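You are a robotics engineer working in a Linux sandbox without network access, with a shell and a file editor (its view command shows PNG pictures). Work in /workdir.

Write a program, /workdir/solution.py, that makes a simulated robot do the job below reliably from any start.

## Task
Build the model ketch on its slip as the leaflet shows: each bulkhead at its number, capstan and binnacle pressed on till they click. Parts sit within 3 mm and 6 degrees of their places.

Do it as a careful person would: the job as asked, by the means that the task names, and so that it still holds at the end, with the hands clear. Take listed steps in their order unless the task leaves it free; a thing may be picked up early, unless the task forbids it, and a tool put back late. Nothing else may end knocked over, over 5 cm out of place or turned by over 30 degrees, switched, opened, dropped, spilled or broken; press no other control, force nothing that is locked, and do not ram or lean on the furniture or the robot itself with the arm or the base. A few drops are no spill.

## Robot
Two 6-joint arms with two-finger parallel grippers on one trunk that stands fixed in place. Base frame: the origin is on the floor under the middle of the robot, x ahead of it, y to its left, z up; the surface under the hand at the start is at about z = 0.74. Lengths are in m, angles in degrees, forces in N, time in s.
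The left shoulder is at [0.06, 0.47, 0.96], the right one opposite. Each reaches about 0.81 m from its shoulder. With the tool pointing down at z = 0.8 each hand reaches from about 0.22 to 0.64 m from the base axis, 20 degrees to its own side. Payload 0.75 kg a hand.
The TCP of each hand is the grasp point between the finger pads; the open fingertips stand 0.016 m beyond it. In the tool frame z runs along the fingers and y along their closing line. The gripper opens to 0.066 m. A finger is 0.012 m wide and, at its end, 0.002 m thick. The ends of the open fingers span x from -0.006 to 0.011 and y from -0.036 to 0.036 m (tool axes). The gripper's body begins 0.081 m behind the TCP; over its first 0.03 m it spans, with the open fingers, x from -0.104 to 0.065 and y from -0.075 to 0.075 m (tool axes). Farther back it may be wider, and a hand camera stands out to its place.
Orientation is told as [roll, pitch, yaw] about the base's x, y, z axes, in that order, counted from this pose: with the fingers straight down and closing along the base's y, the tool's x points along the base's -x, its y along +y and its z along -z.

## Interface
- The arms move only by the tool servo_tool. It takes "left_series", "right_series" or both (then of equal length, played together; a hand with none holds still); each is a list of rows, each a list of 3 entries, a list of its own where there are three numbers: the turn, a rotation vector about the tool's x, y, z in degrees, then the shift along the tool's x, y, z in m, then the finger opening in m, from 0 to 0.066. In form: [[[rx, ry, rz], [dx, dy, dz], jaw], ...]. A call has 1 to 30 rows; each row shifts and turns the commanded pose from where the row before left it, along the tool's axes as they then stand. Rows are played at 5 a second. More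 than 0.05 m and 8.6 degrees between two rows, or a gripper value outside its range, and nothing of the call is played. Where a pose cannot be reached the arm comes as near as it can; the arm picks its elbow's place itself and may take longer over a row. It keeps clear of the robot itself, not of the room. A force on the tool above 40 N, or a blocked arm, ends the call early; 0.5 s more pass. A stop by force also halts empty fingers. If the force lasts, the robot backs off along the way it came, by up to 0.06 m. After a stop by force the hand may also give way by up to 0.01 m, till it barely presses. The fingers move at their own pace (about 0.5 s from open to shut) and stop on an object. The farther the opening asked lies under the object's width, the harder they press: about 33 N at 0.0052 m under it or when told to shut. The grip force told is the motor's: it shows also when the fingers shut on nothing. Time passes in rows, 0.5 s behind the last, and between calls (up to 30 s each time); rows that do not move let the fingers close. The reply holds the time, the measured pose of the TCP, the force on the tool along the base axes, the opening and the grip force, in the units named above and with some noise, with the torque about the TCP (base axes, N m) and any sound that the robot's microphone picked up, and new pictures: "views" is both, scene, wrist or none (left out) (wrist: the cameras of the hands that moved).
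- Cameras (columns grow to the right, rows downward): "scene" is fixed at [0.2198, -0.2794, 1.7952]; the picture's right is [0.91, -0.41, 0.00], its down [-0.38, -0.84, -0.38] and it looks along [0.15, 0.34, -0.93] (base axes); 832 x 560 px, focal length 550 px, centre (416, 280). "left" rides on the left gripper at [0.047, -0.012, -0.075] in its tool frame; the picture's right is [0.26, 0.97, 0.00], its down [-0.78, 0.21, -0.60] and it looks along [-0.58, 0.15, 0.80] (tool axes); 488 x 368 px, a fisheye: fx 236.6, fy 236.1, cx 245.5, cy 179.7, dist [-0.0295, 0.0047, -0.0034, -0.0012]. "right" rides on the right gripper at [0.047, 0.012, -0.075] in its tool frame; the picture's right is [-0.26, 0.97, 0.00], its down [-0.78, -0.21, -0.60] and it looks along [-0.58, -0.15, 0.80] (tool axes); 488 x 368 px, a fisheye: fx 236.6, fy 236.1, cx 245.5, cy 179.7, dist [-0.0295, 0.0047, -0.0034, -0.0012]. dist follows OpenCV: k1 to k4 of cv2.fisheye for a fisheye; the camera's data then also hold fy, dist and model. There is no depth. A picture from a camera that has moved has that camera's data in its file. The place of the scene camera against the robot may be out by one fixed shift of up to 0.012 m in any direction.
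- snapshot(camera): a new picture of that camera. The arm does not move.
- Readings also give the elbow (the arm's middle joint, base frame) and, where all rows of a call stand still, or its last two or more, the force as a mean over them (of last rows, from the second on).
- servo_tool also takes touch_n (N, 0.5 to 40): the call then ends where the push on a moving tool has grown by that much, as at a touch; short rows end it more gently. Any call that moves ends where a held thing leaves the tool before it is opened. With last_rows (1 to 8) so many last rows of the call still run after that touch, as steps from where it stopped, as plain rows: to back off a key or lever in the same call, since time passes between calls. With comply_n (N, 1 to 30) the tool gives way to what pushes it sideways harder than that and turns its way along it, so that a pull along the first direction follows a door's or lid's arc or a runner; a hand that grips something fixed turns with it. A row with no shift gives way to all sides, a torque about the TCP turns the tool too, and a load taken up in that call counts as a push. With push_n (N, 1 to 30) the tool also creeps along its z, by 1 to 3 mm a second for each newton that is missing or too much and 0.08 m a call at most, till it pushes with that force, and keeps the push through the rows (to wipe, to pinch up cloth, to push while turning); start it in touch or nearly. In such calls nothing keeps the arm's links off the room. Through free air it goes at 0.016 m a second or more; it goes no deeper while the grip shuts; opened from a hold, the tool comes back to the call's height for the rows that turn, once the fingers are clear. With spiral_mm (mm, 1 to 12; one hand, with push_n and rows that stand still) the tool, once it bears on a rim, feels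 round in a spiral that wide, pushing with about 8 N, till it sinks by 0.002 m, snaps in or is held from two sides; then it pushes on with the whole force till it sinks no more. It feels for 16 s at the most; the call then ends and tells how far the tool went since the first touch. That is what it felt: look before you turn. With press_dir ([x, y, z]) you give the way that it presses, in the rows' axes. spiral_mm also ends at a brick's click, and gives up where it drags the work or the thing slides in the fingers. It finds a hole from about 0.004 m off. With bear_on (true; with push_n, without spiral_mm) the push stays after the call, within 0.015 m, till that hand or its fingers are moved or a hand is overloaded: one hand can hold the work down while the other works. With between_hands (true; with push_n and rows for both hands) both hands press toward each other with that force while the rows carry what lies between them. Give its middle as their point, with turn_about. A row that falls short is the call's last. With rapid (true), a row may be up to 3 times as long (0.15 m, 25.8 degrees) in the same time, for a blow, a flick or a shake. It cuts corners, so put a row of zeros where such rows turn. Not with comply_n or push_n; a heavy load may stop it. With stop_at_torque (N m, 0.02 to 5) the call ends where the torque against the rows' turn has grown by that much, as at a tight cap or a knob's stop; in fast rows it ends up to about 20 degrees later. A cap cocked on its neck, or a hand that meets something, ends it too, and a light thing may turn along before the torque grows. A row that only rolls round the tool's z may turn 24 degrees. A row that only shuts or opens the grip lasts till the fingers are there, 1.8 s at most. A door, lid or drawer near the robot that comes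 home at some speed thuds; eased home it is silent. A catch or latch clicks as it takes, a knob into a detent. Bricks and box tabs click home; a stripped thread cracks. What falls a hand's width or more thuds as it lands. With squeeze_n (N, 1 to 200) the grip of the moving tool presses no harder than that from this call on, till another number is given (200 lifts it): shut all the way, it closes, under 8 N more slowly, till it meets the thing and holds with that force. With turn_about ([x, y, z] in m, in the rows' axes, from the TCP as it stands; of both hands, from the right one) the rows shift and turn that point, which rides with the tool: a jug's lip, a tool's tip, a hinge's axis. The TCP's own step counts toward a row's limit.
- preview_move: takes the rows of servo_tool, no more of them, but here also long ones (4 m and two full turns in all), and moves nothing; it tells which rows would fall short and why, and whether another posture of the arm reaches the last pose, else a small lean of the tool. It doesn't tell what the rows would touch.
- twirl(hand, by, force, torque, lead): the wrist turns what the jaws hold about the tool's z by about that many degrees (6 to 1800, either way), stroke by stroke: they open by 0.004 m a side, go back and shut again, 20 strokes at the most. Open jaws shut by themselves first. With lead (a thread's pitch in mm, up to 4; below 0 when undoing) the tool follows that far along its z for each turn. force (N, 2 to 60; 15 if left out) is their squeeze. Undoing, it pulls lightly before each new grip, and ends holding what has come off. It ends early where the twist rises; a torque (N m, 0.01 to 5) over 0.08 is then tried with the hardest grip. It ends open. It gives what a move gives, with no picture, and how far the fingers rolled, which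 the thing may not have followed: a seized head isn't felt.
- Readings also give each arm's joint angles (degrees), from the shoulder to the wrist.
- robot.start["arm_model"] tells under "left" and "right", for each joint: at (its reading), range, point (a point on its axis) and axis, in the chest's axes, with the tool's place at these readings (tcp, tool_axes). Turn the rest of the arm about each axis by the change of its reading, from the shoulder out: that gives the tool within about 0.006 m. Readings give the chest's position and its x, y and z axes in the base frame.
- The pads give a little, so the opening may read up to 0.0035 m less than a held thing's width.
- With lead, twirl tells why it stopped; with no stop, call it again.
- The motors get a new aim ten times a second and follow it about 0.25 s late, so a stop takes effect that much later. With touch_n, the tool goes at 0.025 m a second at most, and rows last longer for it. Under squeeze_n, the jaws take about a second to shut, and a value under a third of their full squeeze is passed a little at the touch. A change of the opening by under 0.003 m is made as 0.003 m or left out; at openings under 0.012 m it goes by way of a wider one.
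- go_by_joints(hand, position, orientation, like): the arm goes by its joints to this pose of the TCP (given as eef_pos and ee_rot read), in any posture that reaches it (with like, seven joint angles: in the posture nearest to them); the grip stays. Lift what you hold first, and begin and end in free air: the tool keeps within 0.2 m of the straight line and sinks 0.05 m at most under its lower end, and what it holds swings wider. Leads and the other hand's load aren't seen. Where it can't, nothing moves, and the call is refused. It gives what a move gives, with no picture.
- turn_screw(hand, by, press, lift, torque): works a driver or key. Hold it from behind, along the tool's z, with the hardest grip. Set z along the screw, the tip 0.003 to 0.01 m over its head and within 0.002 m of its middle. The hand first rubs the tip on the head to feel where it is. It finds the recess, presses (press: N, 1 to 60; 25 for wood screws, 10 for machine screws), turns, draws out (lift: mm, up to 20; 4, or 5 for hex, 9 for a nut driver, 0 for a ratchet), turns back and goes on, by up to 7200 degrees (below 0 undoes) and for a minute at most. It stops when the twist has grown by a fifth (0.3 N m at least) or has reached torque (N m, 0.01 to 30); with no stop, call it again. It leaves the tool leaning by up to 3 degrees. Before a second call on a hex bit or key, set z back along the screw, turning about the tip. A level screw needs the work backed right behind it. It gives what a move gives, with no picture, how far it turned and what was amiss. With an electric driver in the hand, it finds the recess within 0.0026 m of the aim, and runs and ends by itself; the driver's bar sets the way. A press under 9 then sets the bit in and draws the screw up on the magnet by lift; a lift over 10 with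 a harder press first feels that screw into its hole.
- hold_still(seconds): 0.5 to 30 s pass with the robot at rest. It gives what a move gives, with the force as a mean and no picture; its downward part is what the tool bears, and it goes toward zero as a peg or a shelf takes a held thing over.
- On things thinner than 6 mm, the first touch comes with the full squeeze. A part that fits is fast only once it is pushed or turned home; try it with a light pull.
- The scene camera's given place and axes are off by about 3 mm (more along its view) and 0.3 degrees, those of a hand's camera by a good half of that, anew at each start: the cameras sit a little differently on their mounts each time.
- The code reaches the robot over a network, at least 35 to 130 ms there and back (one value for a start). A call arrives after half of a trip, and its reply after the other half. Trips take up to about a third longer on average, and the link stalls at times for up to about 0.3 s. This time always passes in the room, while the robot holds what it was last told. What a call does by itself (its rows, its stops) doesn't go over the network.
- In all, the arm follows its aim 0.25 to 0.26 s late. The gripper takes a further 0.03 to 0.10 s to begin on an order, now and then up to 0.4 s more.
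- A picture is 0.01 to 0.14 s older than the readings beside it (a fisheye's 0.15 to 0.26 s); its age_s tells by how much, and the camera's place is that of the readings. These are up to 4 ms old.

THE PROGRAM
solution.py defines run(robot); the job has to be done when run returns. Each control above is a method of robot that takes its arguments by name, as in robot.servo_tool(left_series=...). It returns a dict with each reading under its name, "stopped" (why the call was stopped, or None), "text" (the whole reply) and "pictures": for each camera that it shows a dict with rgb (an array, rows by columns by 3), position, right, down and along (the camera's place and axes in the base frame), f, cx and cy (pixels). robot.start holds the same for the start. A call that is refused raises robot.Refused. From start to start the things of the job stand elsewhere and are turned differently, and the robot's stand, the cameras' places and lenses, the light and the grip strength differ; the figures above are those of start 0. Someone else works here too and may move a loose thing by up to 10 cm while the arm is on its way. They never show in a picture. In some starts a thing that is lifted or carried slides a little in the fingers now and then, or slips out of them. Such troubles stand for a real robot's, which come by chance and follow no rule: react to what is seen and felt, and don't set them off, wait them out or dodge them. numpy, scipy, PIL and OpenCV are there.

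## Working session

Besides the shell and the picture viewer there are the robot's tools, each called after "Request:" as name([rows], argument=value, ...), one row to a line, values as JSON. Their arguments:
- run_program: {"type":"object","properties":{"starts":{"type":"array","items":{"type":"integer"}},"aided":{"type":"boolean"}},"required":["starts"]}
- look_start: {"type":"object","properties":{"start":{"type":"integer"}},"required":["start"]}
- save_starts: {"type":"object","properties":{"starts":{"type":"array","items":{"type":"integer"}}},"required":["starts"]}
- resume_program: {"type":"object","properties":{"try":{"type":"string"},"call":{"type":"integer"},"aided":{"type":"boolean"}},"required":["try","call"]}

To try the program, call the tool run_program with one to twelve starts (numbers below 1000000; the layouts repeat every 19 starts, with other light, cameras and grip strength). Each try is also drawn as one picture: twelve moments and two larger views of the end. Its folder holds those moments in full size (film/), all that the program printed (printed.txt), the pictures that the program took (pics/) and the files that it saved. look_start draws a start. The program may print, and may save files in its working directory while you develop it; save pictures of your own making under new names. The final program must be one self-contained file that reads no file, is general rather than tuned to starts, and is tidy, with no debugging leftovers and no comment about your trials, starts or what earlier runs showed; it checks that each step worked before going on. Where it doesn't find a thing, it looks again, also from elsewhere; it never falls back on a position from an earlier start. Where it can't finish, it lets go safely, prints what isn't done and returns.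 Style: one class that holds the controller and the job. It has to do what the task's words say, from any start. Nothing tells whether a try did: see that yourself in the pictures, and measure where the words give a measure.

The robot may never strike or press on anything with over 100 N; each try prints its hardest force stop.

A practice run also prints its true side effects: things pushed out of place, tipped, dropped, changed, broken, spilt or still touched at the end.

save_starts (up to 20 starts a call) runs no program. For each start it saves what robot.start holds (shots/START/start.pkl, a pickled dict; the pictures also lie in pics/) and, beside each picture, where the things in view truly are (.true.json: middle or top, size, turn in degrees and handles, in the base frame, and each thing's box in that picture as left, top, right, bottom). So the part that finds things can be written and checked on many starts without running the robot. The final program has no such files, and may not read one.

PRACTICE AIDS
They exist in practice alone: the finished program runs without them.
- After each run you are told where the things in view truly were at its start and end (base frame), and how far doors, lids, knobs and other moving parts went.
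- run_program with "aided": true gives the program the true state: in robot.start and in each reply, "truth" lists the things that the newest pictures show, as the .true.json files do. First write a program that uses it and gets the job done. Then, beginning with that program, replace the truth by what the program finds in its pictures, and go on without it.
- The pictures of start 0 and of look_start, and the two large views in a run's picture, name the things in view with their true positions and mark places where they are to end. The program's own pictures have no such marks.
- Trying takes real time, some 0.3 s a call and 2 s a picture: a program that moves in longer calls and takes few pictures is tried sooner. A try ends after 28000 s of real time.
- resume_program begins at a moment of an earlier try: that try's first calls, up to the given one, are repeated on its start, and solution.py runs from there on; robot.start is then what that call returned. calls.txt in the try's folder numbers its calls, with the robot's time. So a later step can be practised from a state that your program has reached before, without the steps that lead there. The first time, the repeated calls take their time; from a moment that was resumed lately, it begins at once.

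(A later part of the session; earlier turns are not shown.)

```bash
cd /workdir && wc -l src/*.py dev/*.py
```

```text
   106 src/arm.py
    54 src/find.py
   114 src/fit.py
   343 src/geo.py
   224 src/job.py
   222 src/kit.py
   239 src/move.py
   146 src/plan.py
   147 src/seek.py
   161 src/world.py
     9 dev/a2.py
    31 dev/base0.py
    66 dev/base1.py
    29 dev/c1.py
    19 dev/c10.py
    15 dev/c11.py
    19 dev/c12.py
    14 dev/c13.py
    27 dev/c14.py
     9 dev/c15.py
    24 dev/c16.py
    23 dev/c2.py
    29 dev/c20.py
     7 dev/c3.py
    32 dev/c4.py
    31 dev/c5.py
    30 dev/c6.py
    12 dev/c7.py
     4 dev/c8.py
    11 dev/c9.py
    27 dev/e1.py
    11 dev/e2.py
    53 dev/e3.py
    30 dev/e4.py
    12 dev/e5.py
    16 dev/e6.py
    12 dev/e7.py
    44 dev/e8.py
    27 dev/e9.py
     2 dev/fake.py
    95 dev/harness.py
    30 dev/kin.py
    14 dev/kin0.py
     8 dev/lg.py
  1756 dev/lib.py
    10 dev/m1.py
    14 dev/m2.py
    11 dev/m3.py
     8 dev/m4.py
    14 dev/mont.py
    34 dev/shapes.py
    17 dev/t1.py
    28 dev/t2.py
    21 dev/t3.py
   115 dev/tools.py
    13 dev/truth.py
  4619 total
```

```bash
cd /workdir && cat src/geo.py src/fit.py src/arm.py
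```

```text
from functools import lru_cache
from types import SimpleNamespace as Record

import cv2
import numpy as np
from scipy.spatial import ConvexHull
from scipy.spatial.transform import Rotation

MM = 1e-3
DEG = np.pi / 180
X, Y, Z = np.eye(3)


# ---------------------------------------------------------------- poses

def unit(v):
    v = np.asarray(v, float)
    return v / np.maximum(np.linalg.norm(v, axis=-1, keepdims=True), 1e-12)


def turn(vector):
    """Rotation matrix of a rotation vector."""
    return cv2.Rodrigues(np.asarray(vector, float).reshape(3, 1))[0]


def turn_of(matrix):
    """Rotation vector of a rotation matrix or pose."""
    return Rotation.from_matrix(matrix[:3, :3]).as_rotvec()


def pose(place=(0, 0, 0), axes=None):
    out = np.eye(4)
    out[:3, 3] = place
    if axes is not None:
        out[:3, :3] = axes
    return out


def flat_pose(x, y, z, yaw):
    return pose((x, y, z), turn(Z * yaw))


def inverse(T):
    return pose(-T[:3, :3].T @ T[:3, 3], T[:3, :3].T)


def apply(T, points):
    return np.asarray(points) @ T[:3, :3].T + T[:3, 3]


def shifted(T, shift):
    return pose(T[:3, 3] + shift, T[:3, :3])


def nudged(T, step):
    """The pose shifted by step[:3] and turned about its own origin by step[3:], in the outer axes."""
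    return pose(T[:3, 3] + step[:3], turn(step[3:]) @ T[:3, :3])


def difference(A, B):
    """The step that nudges pose B to pose A."""
    return np.r_[A[:3, 3] - B[:3, 3], turn_of(A[:3, :3] @ B[:3, :3].T)]


def yaw_of(T):
    return np.arctan2(T[1, 0], T[0, 0])


def wrap(angle):
    return (angle + np.pi) % (2 * np.pi) - np.pi


def cheapest(costs, further):
    """The index of the lowest cost and that cost, given further costs that are only worked out where they matter."""
    found, best = None, np.inf
    for flat in np.argsort(costs, axis=None):
        index = np.unravel_index(flat, costs.shape)
        if costs[index] >= best:
            break
        total = costs[index] + further(*index)
        if total < best:
            found, best = index, total
    return found, best


# ---------------------------------------------------------------- shapes
# A shape is a list of edges (two ends, the normals of the two faces, sharp or not) to be matched with pictures,
# and a list of convex blocks that hide what lies behind them. Sizes are given in mm.

def block(points):
    points = np.asarray(points, float) * MM
    planes = ConvexHull(points).equations
    planes = planes[np.unique(planes.round(5), axis=0, return_index=True)[1]]
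    centre = (points.min(0) + points.max(0)) / 2
    return Record(corners=points, normals=planes[:, :3], offsets=planes[:, 3], centre=centre,
                  radius=np.linalg.norm(points - centre, axis=1).max())


def piece(a, b, n1, n2, sharp, blocks=()):
    count = len(a)
    wide = [np.broadcast_to(np.asarray(v, float), (count, 3)) for v in (a, b, n1, n2)]
    return Record(a=wide[0] * MM, b=wide[1] * MM, n1=wide[2], n2=wide[3],
                  sharp=np.broadcast_to(sharp, count), blocks=list(blocks))


def join(*pieces):
    arrays = {key: np.concatenate([getattr(p, key) for p in pieces]) for key in ('a', 'b', 'n1', 'n2', 'sharp')}
    return Record(**arrays, blocks=[b for p in pieces for b in p.blocks])


def prism(outline, low, high, axes=(X, Y, Z), parts=None):
    """An outline in the plane of the first two axes, drawn out along the third; parts are convex outlines that fill it."""
    outline = np.asarray(outline, float)
    ahead = np.roll(outline, -1, 0) - outline
    sense = np.sign(np.sum(outline[:, 0] * ahead[:, 1] - outline[:, 1] * ahead[:, 0]))
    u, v, w = axes
    side = unit(sense * (np.outer(ahead[:, 1], u) - np.outer(ahead[:, 0], v)))
    ring = np.outer(outline[:, 0], u) + np.outer(outline[:, 1], v)
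    foot, top, before = ring + low * w, ring + high * w, np.roll(side, 1, 0)
    blocks = [block([x * u + y * v + z * w for x, y in part for z in (low, high)]) for part in parts or [outline]]
    return join(piece(foot, np.roll(foot, -1, 0), side, -w, True, blocks),
                piece(top, np.roll(top, -1, 0), side, w, True),
                piece(foot, top, side, before, np.sum(side * before, 1) < 0.5))


def rectangle(x0, x1, y0, y1):
    return [(x0, y0), (x1, y0), (x1, y1), (x0, y1)]


def box(x0, x1, y0, y1, z0, z1):
    return prism(rectangle(x0, x1, y0, y1), z0, z1)


def circle(x, y, radius, count=16):
    angle = np.arange(count) * 2 * np.pi / count
    return np.c_[x + radius * np.cos(angle), y + radius * np.sin(angle)]


def mark(outline, level, axes=(X, Y, Z)):
    """An outline on a face whose normal is the third axis."""
    outline = np.asarray(outline, float)
    ring = np.outer(outline[:, 0], axes[0]) + np.outer(outline[:, 1], axes[1]) + level * axes[2]
    return piece(ring, np.roll(ring, -1, 0), axes[2], axes[2], True)


def loft(rings, convex=False):
    """A closed body through rings of equally many points, each running counter-clockwise, from the bottom up."""
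    rings = np.asarray(rings, float)
    ahead = np.roll(rings, -1, 1)
    faces = unit(np.cross(ahead[1:] - rings[:-1], rings[1:] - ahead[:-1]))
    cap = np.broadcast_to(Z, (1,) + faces.shape[1:])
    below, above, before = np.r_[-cap, faces], np.r_[faces, cap], np.roll(faces, 1, 1)
    bands = [rings] if convex else [rings[i:i + 2] for i in range(len(rings) - 1)]
    blocks = [block(band.reshape(-1, 3)) for band in bands if np.ptp(band[..., 2]) > 0.01]
    rows = [v.reshape(-1, 3) for v in (rings, ahead, below, above, rings[:-1], rings[1:], faces, before)]
    return join(piece(*rows[:4], np.sum(rows[2] * rows[3], 1) < 0.5, blocks),
                piece(*rows[4:], np.sum(rows[6] * rows[7], 1) < 0.5))


def lathe(profile, x=0.0, y=0.0, count=24, convex=False):
    """A turned body from (radius, height) pairs."""
    return loft([np.c_[circle(x, y, r, count), np.full(count, z)] for r, z in profile], convex)


def screen(points):
    """A convex block that only hides things."""
    none = np.zeros((0, 3))
    return piece(none, none, none, none, False, [block(points)])


def hidden(shape, eye, points, slack=0.7 * MM):
    """Which points the shape hides from the eye, all in the shape's frame."""
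    rays = points - eye
    length = np.linalg.norm(rays, axis=1)
    rays = rays / length[:, None]
    out = np.zeros(len(points), bool)
    for b in shape.blocks:
        to_centre = b.centre - eye
        along = rays @ to_centre
        near = np.flatnonzero(~out & (to_centre @ to_centre - along ** 2 < b.radius ** 2) & (along - b.radius < length))
        if len(near):
            slope = rays[near] @ b.normals.T
            with np.errstate(divide='ignore', invalid='ignore'):
                reach = -(b.normals @ eye + b.offsets + 0.08 * MM) / slope
            enter = np.where(slope < 0, reach, 0).max(1)
            leave = np.where(slope >= 0, reach, np.inf).min(1)
            out[near] = (enter < leave) & (enter < length[near] - slack)
    return out


def solid(blocks, step=4 * MM):
    """Convex blocks made ready for measuring gaps: their planes, and points along their edges."""
    points = [b.corners for b in blocks]
    for b in blocks:
        hull = ConvexHull(b.corners)
        normals = hull.equations[:, :3]
        face, k = np.nonzero(np.sum(normals[:, None] * normals[hull.neighbors], 2) < 0.9999)
        for p, q in zip(b.corners[hull.simplices[face, k - 1]], b.corners[hull.simplices[face, k - 2]]):
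            points.append(np.linspace(p, q, min(int(np.linalg.norm(q - p) / step), 100) + 2))
    points = np.concatenate(points)
    low, high = points.min(0), points.max(0)
    points = points[np.unique(np.round(points / min(0.6 * step, 3 * MM)), axis=0, return_index=True)[1]]
    return Record(points=points, low=low, high=high, centre=(low + high) / 2, radius=np.linalg.norm(high - low) / 2,
                  normals=np.concatenate([b.normals for b in blocks]), offsets=np.concatenate([b.offsets for b in blocks]),
                  starts=np.cumsum([0] + [len(b.offsets) for b in blocks[:-1]]))


def clearance(bodies, obstacles, enough, least=-np.inf):
    """The smallest gap between two lists of (solid, pose), up to enough; it gives up at a gap under least."""
    gap = enough
    centres = np.array([apply(B, b.centre) for b, B in obstacles])
    radii = np.array([b.radius for b, _ in obstacles])
    for a, A in bodies:
        for k in np.flatnonzero(np.linalg.norm(centres - apply(A, a.centre), axis=1) < radii + a.radius + gap):
            b, B = obstacles[k]
            for body, other, T in ((b, a, inverse(B) @ A), (a, b, inverse(A) @ B)):
                points, reach = apply(T, other.points), max(gap, 0)
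                points = points[((points > body.low - reach) & (points < body.high + reach)).all(1)]
                if not len(points):
                    continue
                heights = body.normals @ points.T + body.offsets[:, None]
                gap = min(gap, np.maximum.reduceat(heights, body.starts).min())
                if gap < least:
                    return gap
    return gap


# ---------------------------------------------------------------- pictures

def make_view(picture):
    """A picture with its camera, ready for measuring."""
    axes = Rotation.from_matrix(np.column_stack([picture[k] for k in ('right', 'down', 'along')])).as_matrix()
    rgb = np.ascontiguousarray(picture['rgb'])
    fisheye = picture.get('model') == 'fisheye'
    return Record(rgb=rgb, smooth=cv2.GaussianBlur(rgb.astype(np.float32), (0, 0), 0.6), fisheye=fisheye,
                  focal=np.array([picture['f'], picture.get('fy', picture['f'])], float),
                  centre=np.array([picture['cx'], picture['cy']], float) - 0.5,
                  dist=np.asarray(picture['dist'], float) if fisheye else None,
                  told=pose(picture['position'], axes), pose=pose(picture['position'], axes), screens=[], maps={})


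def bend(view, angle):
    k, a2 = view.dist, angle * angle
    return angle * (1 + a2 * (k[0] + a2 * (k[1] + a2 * (k[2] + a2 * k[3]))))


def project(view, points):
    points = (points - view.pose[:3, 3]) @ view.pose[:3, :3]
    if not view.fisheye:
        return points[..., :2] / np.maximum(points[..., 2:], 1e-3) * view.focal + view.centre
    radius = np.maximum(np.linalg.norm(points[..., :2], axis=-1, keepdims=True), 1e-9)
    angle = np.minimum(np.arctan2(radius, points[..., 2:]), 1.4)
    return points[..., :2] / radius * bend(view, angle) * view.focal + view.centre


def pixel_rays(view, pixels):
    """The lines of sight of pixels."""
    flat = (pixels - view.centre) / view.focal
    radius = np.maximum(np.linalg.norm(flat, axis=-1, keepdims=True), 1e-9)
    angle = np.arctan(radius)
    for _ in range(6 * view.fisheye):
        angle = np.minimum(angle * radius / bend(view, angle), 1.4)
    return np.concatenate([flat / radius * np.sin(angle), np.cos(angle)], -1) @ view.pose[:3, :3].T


def in_picture(view, pixels, margin=4):
    height, width = view.rgb.shape[:2]
    inside = (pixels >= margin).all(-1) & (pixels[..., 0] < width - margin) & (pixels[..., 1] < height - margin)
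    if view.fisheye:
        inside &= np.linalg.norm(pixels - view.centre, axis=-1) < 0.485 * width - margin
    return inside


def sample(image, pixels):
    """The image's values at pixels, of any array shape."""
    flat = np.asarray(pixels, np.float32).reshape(-1, 2)
    count = len(flat)
    grid = np.pad(flat, ((0, 1024 - count % 1024), (0, 0))).reshape(-1, 1024, 2)
    values = cv2.remap(image, grid, None, cv2.INTER_LINEAR, borderMode=cv2.BORDER_REPLICATE)
    return values.reshape((-1,) + image.shape[2:])[:count].reshape(np.shape(pixels)[:-1] + image.shape[2:])


def in_sight(view, points, others=()):
    """Which points neither the hands nor the others hide."""
    free = np.ones(len(points), bool)
    for other, place in list(others) + view.screens:
        back = inverse(place)
        free[free] = ~hidden(other, apply(back, view.pose[:3, 3]), apply(back, points[free]))
    return free


def edge_points(view, shape, T, others=(), spacing=4.0, apart=2.2):
    """Points on the edges of a shape that the camera sees past the others, which are given as (shape, pose)."""
    eye = apply(inverse(T), view.pose[:3, 3])
    sight = unit(eye - (shape.a + shape.b) / 2)
    f1, f2 = np.sum(shape.n1 * sight, 1), np.sum(shape.n2 * sight, 1)
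    edges = np.flatnonzero(np.where(shape.sharp, np.maximum(f1, f2) > 0.03, f1 * f2 < 0))
    a, b = shape.a[edges], shape.b[edges]
    ra, rb = unit(a - eye), unit(b - eye)
    size = np.arccos(np.clip(np.sum(ra * rb, 1), -1, 1)) * view.focal[0] / spacing
    count = np.diff(np.r_[0, np.round(np.cumsum(size))]).astype(int)
    which = np.repeat(np.arange(len(edges)), count)
    share = (np.arange(len(which)) - np.repeat(np.cumsum(count) - count, count) + 0.5) / count[which]
    da, db = np.linalg.norm(a - eye, axis=1)[which], np.linalg.norm(b - eye, axis=1)[which]
    share = share * da / (share * da + (1 - share) * db)
    points = a[which] + share[:, None] * (b - a)[which]
    ahead = unit(b - a)[which]
    seen = apply(T, points)
    pixels = project(view, seen)
    keep = np.flatnonzero(in_picture(view, pixels))
    keep = keep[~hidden(shape, eye, points[keep])]
    tangent = unit(project(view, apply(T, points[keep] + 0.1 * MM * ahead[keep])) - pixels[keep])
    normal = np.c_[-tangent[:, 1], tangent[:, 0]]
    free = in_sight(view, seen[keep], others)
    keep, tangent, normal = keep[free], tangent[free], normal[free]
    gap = pixels[keep][None] - pixels[keep][:, None]
    across, along = np.abs(np.einsum('ijk,ik->ij', gap, normal)), np.abs(np.einsum('ijk,ik->ij', gap, tangent))
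    crowded = ((across < apart) & (across > 0.3 + 0.25 * along) & (along < 0.6 * spacing)).any(1)
    keep, normal = keep[~crowded], normal[~crowded]
    return Record(points=points[keep], pixels=pixels[keep], normal=normal, edge=edges[which[keep]], share=share[keep])


def edge_profiles(view, pixels, normal, reach):
    """How fast the colour changes across an edge, in steps of half a pixel to either side of it."""
    offsets = np.arange(-reach - 1, reach + 1.01, 0.5)
    tangent = np.c_[normal[:, 1], -normal[:, 0]]
    line = pixels[:, None] + offsets[None, :, None] * normal[:, None]
    colour = sum(sample(view.smooth, line + side * tangent[:, None]) for side in (-1.0, 0.0, 1.0)) / 3
    return offsets[1:-1], np.linalg.norm(colour[:, 2:] - colour[:, :-2], axis=-1)


def find_edges(view, pixels, normal, reach):
    """The offset to the likeliest edge along each normal, and a weight for it (0 where there is none)."""
    offsets, slope = edge_profiles(view, pixels, normal, reach)
    mid, left, right = slope[:, 1:-1], slope[:, :-2], slope[:, 2:]
    offsets = offsets[1:-1]
    peak = (mid >= left) & (mid > right) & (mid > 4)
    merit = peak * mid / (mid + 15) * np.exp(-0.5 * (offsets / (0.6 * reach)) ** 2)
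    rows, best = np.arange(len(pixels)), merit.argmax(1)
    m, l, r = mid[rows, best], left[rows, best], right[rows, best]
    offset = offsets[best] + 0.25 * (l - r) / np.minimum(l + r - 2 * m, -1e-6)
    found = peak[rows, best]
    return np.where(found, offset, 0), found * m * m / (m * m + 150)


# ---------------------------------------------------------------- fitting shapes to pictures

def edge_rows(view, T, points, normal):
    """How far edge points move along their normals (pixels) as the pose is nudged."""
    seen = apply(T, points)
    moves = project(view, seen[:, None] + 1e-5 * np.eye(3)) - project(view, seen)[:, None]
    gradient = np.sum(moves * normal[:, None], 2) / 1e-5
    return np.c_[gradient, np.cross(seen - T[:3, 3], gradient)]


def fit_shape(views, shape, T, spread, others=(), reaches=(5, 3, 2), prior=None, spacing=4.0):
    """Pull a shape's pose onto the pictures' edges; share tells how many of its edge points found one.

    spread (6 x k) holds the steps by which the prior pose may be off, as columns of one standard deviation."""
    prior = T if prior is None else prior
    amount = np.linalg.lstsq(spread, difference(T, prior), rcond=None)[0]
    T = nudged(prior, spread @ amount)
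    for reach in reaches:
        found = [edge_points(view, shape, T, others, spacing, min(2.2, 0.55 * spacing)) for view in views]
        if sum(len(edges.points) for edges in found) < 8:
            return Record(pose=T, share=0.0, count=0, merit=0.0, cov=spread @ spread.T)
        for view, edges in zip(views, found):
            offset, edges.strength = find_edges(view, edges.pixels, edges.normal, reach)
            edges.goal = edges.pixels + offset[:, None] * edges.normal
        strength = np.concatenate([edges.strength for edges in found])
        for scale in np.array([0.5, 0.3, 0.2, 0.2]) * reach:
            miss = np.concatenate([np.sum((edges.goal - project(view, apply(T, edges.points))) * edges.normal, 1)
                                   for view, edges in zip(views, found)])
            rows = np.concatenate([edge_rows(view, T, edges.points, edges.normal) for view, edges in zip(views, found)]) @ spread
            weight = strength / (1 + (miss / scale) ** 2) ** 2 * spacing / 4
            information = rows.T @ (rows * weight[:, None]) + np.eye(len(amount))
            amount = amount + np.linalg.solve(information, rows.T @ (weight * miss) - amount)
            T = nudged(prior, spread @ amount)
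    agree = (strength > 0.2) * np.exp(-0.5 * (miss / 0.7) ** 2)
    return Record(pose=T, share=agree.mean(), count=len(miss), merit=agree.sum() / (len(miss) + 10),
                  cov=spread @ np.linalg.inv(information) @ spread.T)


def edge_maps(view, width):
    """For eight directions, how strong an edge lies near each pixel."""
    if width in view.maps:
        return view.maps[width]
    gx, gy = (cv2.Sobel(view.smooth, cv2.CV_32F, *d) / 8 for d in ((1, 0), (0, 1)))
    xx, xy, yy = (gx * gx).sum(2), (gx * gy).sum(2), (gy * gy).sum(2)
    size = np.sqrt(xx + yy)
    twice = np.arctan2(2 * xy, xx - yy)
    maps = []
    for k in range(8):
        strong = (size / (size + 12) * np.maximum(np.cos(twice - k * np.pi / 4), 0) ** 2).astype(np.float32)
        maps.append(cv2.GaussianBlur(strong, (0, 0), width) - cv2.GaussianBlur(strong, (0, 0), 4 * width))
    return view.maps.setdefault(width, np.array(maps))


def edge_scores(view, maps, seen, normal):
    """Mean edge strength for each candidate; seen is candidates x points x 3."""
    pixels = project(view, seen)
    column, row = np.moveaxis(np.round(pixels).astype(int), -1, 0)
    direction = np.round(np.arctan2(normal[:, 1], normal[:, 0]) * 8 / np.pi).astype(int) % 8
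    values = maps[direction, np.clip(row, 0, maps.shape[1] - 1), np.clip(column, 0, maps.shape[2] - 1)]
    return (values * in_picture(view, pixels)).mean(1)


def seek_shape(view, shape, T, spread, others=(), tries=4, spacing=4.0, draws=3000):
    """Fit a shape whose pose may be off by many pixels."""
    edges = edge_points(view, shape, T, others, spacing)
    starts = [T]
    if len(edges.points) >= 8:
        pick = np.linspace(0, len(edges.points) - 1, min(len(edges.points), 160)).astype(int)
        arms, normal = edges.points[pick] @ T[:3, :3].T, edges.normal[pick]
        rows = edge_rows(view, T, edges.points[pick], normal) @ spread
        metric = rows.T @ rows / len(rows)
        random = np.random.default_rng(0)
        amounts = random.normal(size=(draws, spread.shape[1])) * 1.3
        for width in (3.0, 2.0, 1.3):
            steps = amounts @ spread.T
            seen = np.einsum('kij,nj->kni', Rotation.from_rotvec(steps[:, 3:]).as_matrix(), arms)
            score = edge_scores(view, edge_maps(view, width), seen + T[:3, 3] + steps[:, None, :3], normal)
            ranked = amounts[np.argsort(-score * np.exp(-0.02 * np.sum(amounts ** 2, 1)))]
            best = []
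            while len(ranked) and len(best) < (tries if width < 1.5 else 12):
                best.append(ranked[0])
                gap = ranked - ranked[0]
                ranked = ranked[np.sum(gap @ metric * gap, 1) > 2 * width ** 2]
            near = np.linalg.cholesky(np.linalg.inv(metric / (0.45 * width) ** 2 + 2 * np.eye(len(metric))))
            amounts = np.repeat(best, draws // 24, 0)
            amounts = np.r_[best, amounts + random.normal(size=amounts.shape) @ near.T]
        starts += [nudged(T, spread @ amount) for amount in best]
    fits = [fit_shape([view], shape, start, spread, others, (4, 2.5), T, 1.5 * spacing) for start in starts]
    return fit_shape([view], shape, max(fits, key=lambda f: f.merit).pose, spread, others, (3, 2, 2), T, spacing)


def swing(T, pivot, shift, angle):
    """The spread of a pose that may shift and may turn about a pivot; the columns are steps for nudged()."""
    arm = T[:3, 3] - pivot
    columns = [np.r_[s * axis, 0, 0, 0] for s, axis in zip(np.broadcast_to(shift, 3), (X, Y, Z)) if s]
    columns += [np.r_[np.cross(axis, arm), axis] * a for a, axis in zip(np.broadcast_to(angle, 3), (X, Y, Z)) if a]
    return np.array(columns).T


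def match_shape(view, shape, T, spread, others=()):
    """Fit a shape, with as wide a search as the spread of its pose calls for."""
    arms = (shape.a[::max(1, len(shape.a) // 40)]) @ T[:3, :3].T
    pixels = project(view, arms + T[:3, 3])
    inside = in_picture(view, pixels, -30)
    if not inside.any():
        return Record(pose=T, share=0.0, count=0, merit=0.0, cov=spread @ spread.T)
    moved = [project(view, arms + T[:3, 3] + step[:3] + np.cross(step[3:], arms)) - pixels for step in spread.T]
    doubt = np.sqrt(np.square(moved).sum((0, 2)))[inside].mean()
    spacing = np.clip(np.ptp(pixels[inside], axis=0).max() / 30, 2.0, 4.0)
    if doubt > 1.6:
        return seek_shape(view, shape, T, spread, others, spacing=spacing, draws=3000 if doubt > 5 else 720)
    return fit_shape([view], shape, T, spread, others, (4, 2.5, 2), spacing=spacing)


# ---------------------------------------------------------------- arms
# Six joints, counted as on the right arm. Lengths of the hand's parts are in mm, h running back from the TCP.

JOINT_AXES = (Z, Y, Y, Z, Y, Z)
LINKS = np.array([(0, 0, 0), (0.05955, 0, 0.3), (0, 0, 0.3), (0, 0, 0), (0, 0, 0), (0, 0, 0.1997)])
JOINT_LOW, JOINT_HIGH = np.array([(-120, -50, 27, -150, 14, -168), (120, 68, 150, 150, 120, 168)]) * DEG
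REST = np.array([0, -32, 120, 0, 85, 0]) * DEG
WIDEST = 0.066
FINGERTIP = 17 * MM
FINGERS_DOWN = np.diag([-1.0, 1.0, -1.0])


def arm_frames(shoulder, q):
    """A point on each joint's axis, the axes, and the poses of the forearm and the tool."""
    place, axes, links = shoulder, np.eye(3), []
    for angle, axis, link in zip(q, JOINT_AXES, LINKS):
        axes = axes @ turn(axis * angle)
        links.append(pose(place, axes))
        place = place + axes @ link
    return Record(points=np.array([T[:3, 3] for T in links]), forearm=links[3], tool=pose(place, axes),
                  axes=np.array([T[:3, :3] @ axis for T, axis in zip(links, JOINT_AXES)]))


def solve_joints(shoulder, tools):
    """The joint angles for poses of the tool, elbow up; the arm is stretched toward a pose that is too far."""
    x, y, z = np.moveaxis(tools[..., :3, 3] - tools[..., :3, :3] @ LINKS[5] - shoulder, -1, 0)
    upper, fore, crook = np.linalg.norm(LINKS[1]), LINKS[2, 2], np.arctan2(LINKS[1, 0], LINKS[1, 2])
    span = np.clip(np.sqrt(x * x + y * y + z * z), 0.05, upper + fore - 1e-6)
    waist = np.arctan2(y, x)
    lean = np.arctan2(np.hypot(x, y), z) - crook - np.arccos((upper ** 2 + span ** 2 - fore ** 2) / (2 * upper * span))
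    elbow = crook + np.arccos((span ** 2 - upper ** 2 - fore ** 2) / (2 * upper * fore))
    a, b, c = np.moveaxis(tools[..., :3, :3], (-2, -1), (0, 1))
    a, b = np.cos(waist) * a + np.sin(waist) * b, np.cos(waist) * b - np.sin(waist) * a
    a, c = np.cos(lean + elbow) * a - np.sin(lean + elbow) * c, np.cos(lean + elbow) * c + np.sin(lean + elbow) * a
    return np.stack([waist, lean, elbow, np.arctan2(b[2], a[2]), np.arccos(np.clip(c[2], -1, 1)),
                     np.arctan2(c[1], -c[0])], -1)


def joint_room(q):
    """How far the joints are from the ends of their working range."""
    return np.minimum(q - JOINT_LOW, JOINT_HIGH - q).min(-1)


def sweep(shoulder, q0, q1):
    """Roughly how far the hand's parts travel between two postures."""
    step = np.abs(q1 - q0)
    tools = [arm_frames(shoulder, q).tool[:3, 3] for q in (q0, (q0 + q1) / 2, q1)]
    return np.linalg.norm(np.diff(tools, axis=0), axis=1).sum() + 0.15 * np.linalg.norm(step)


def joint_leads(q):
    """How far the motors' aim has to lie beyond the joints for them to move down and up their range."""
    heavy = np.sin(max(q[1], 0))
    return (np.array([-0.12, -1.7 - 1.7 * heavy, -0.7, -0.15, -0.15, -0.15]) * DEG,
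            np.array([0.15, -0.05 - 0.4 * heavy, -0.05, 0.15, 0.15, 0.15]) * DEG)


def read_pose(place, angles):
    return pose(place, Rotation.from_euler('xyz', angles, degrees=True).as_matrix() @ FINGERS_DOWN)


def hand_blocks(opening):
    """Convex blocks that cover the fingers and the gripper's body, in the tool's frame."""
    def hull(*sections):
        return np.array([(x, y, -h) for h, xs, ys in sections for x in xs for y in ys], float)

    finger = [hull((-17.5, (-4, 7), (0, 2.5)), (0, (-10, 10), (0, 9.5)), (30, (-24, 15), (3, 25)), (46, (-29, 17), (5, 30))),
              hull((31, (10, 17), (4, 30)), (39, (10, 27), (4, 30)), (50, (10, 27), (4, 30)), (57, (10, 22), (4, 30))),
              hull((46, (-29, 22), (5, 31)), (76, (-21, 21), (5, 31)))]
    fingers = [(points + Y * opening / 2 / MM) * (1, side, 1) for points in finger for side in (-1, 1)]
    body = [hull((near, xs, (-half, half)), (far, xs, (-half, half))) for near, far, xs, half in (
        (71, 100, (-37, 25), 75), (68, 100, (25, 66), 36), (100, 135, (-37, 25), 37), (83, 130, (-104, -35), 25),
        (135, 230, (-35, 35), 35))]
    return fingers + body


JOINT_OFFSETS = np.array([1.2, 1.0, 1.0, 3.0, 2.0, 3.0]) * DEG
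JOINT_WOBBLE = np.array([0.06, 0.08, 0.1, 0.2, 0.2, 0.2]) * DEG
MODEL_ERROR = np.r_[np.full(3, 0.12 * MM), np.full(3, 0.08 * DEG)]


@lru_cache(maxsize=64)
def hand_screen(opening, own):
    """What a hand hides from its own camera, or with its forearm from another."""
    blocks = hand_blocks(opening)[:7] if own else hand_blocks(opening)
    margin = 1.5 if own else 3.0
    corners = margin * np.array([(x, y, z) for x in (-1, 1) for y in (-1, 1) for z in (-1, 1)])
    return join(*[screen((points[:, None] + corners).reshape(-1, 3)) for points in blocks])


def hand_solids():
    blocks = [block(points) for points in hand_blocks(0)]
    forearm = box(-36, 36, -36, 36, -330, 30).blocks
    return solid(blocks[0:6:2]), solid(blocks[1:6:2]), solid(blocks[6:], 8 * MM), solid(forearm, 12 * MM)


HAND = hand_solids()
STAND = solid(join(box(-230, 185, -610, 610, 700, 850), *[box(-60, 165, y - 105, y + 105, 850, 890) for y in (-470, 470)]).blocks, 12 * MM)


def hand_bodies(tool, opening):
    """The fingers and the gripper's body as (solid, pose)."""
    side = tool[:3, 1] * opening / 2
    return [(HAND[0], shifted(tool, -side)), (HAND[1], shifted(tool, side)), (HAND[2], tool)]
```

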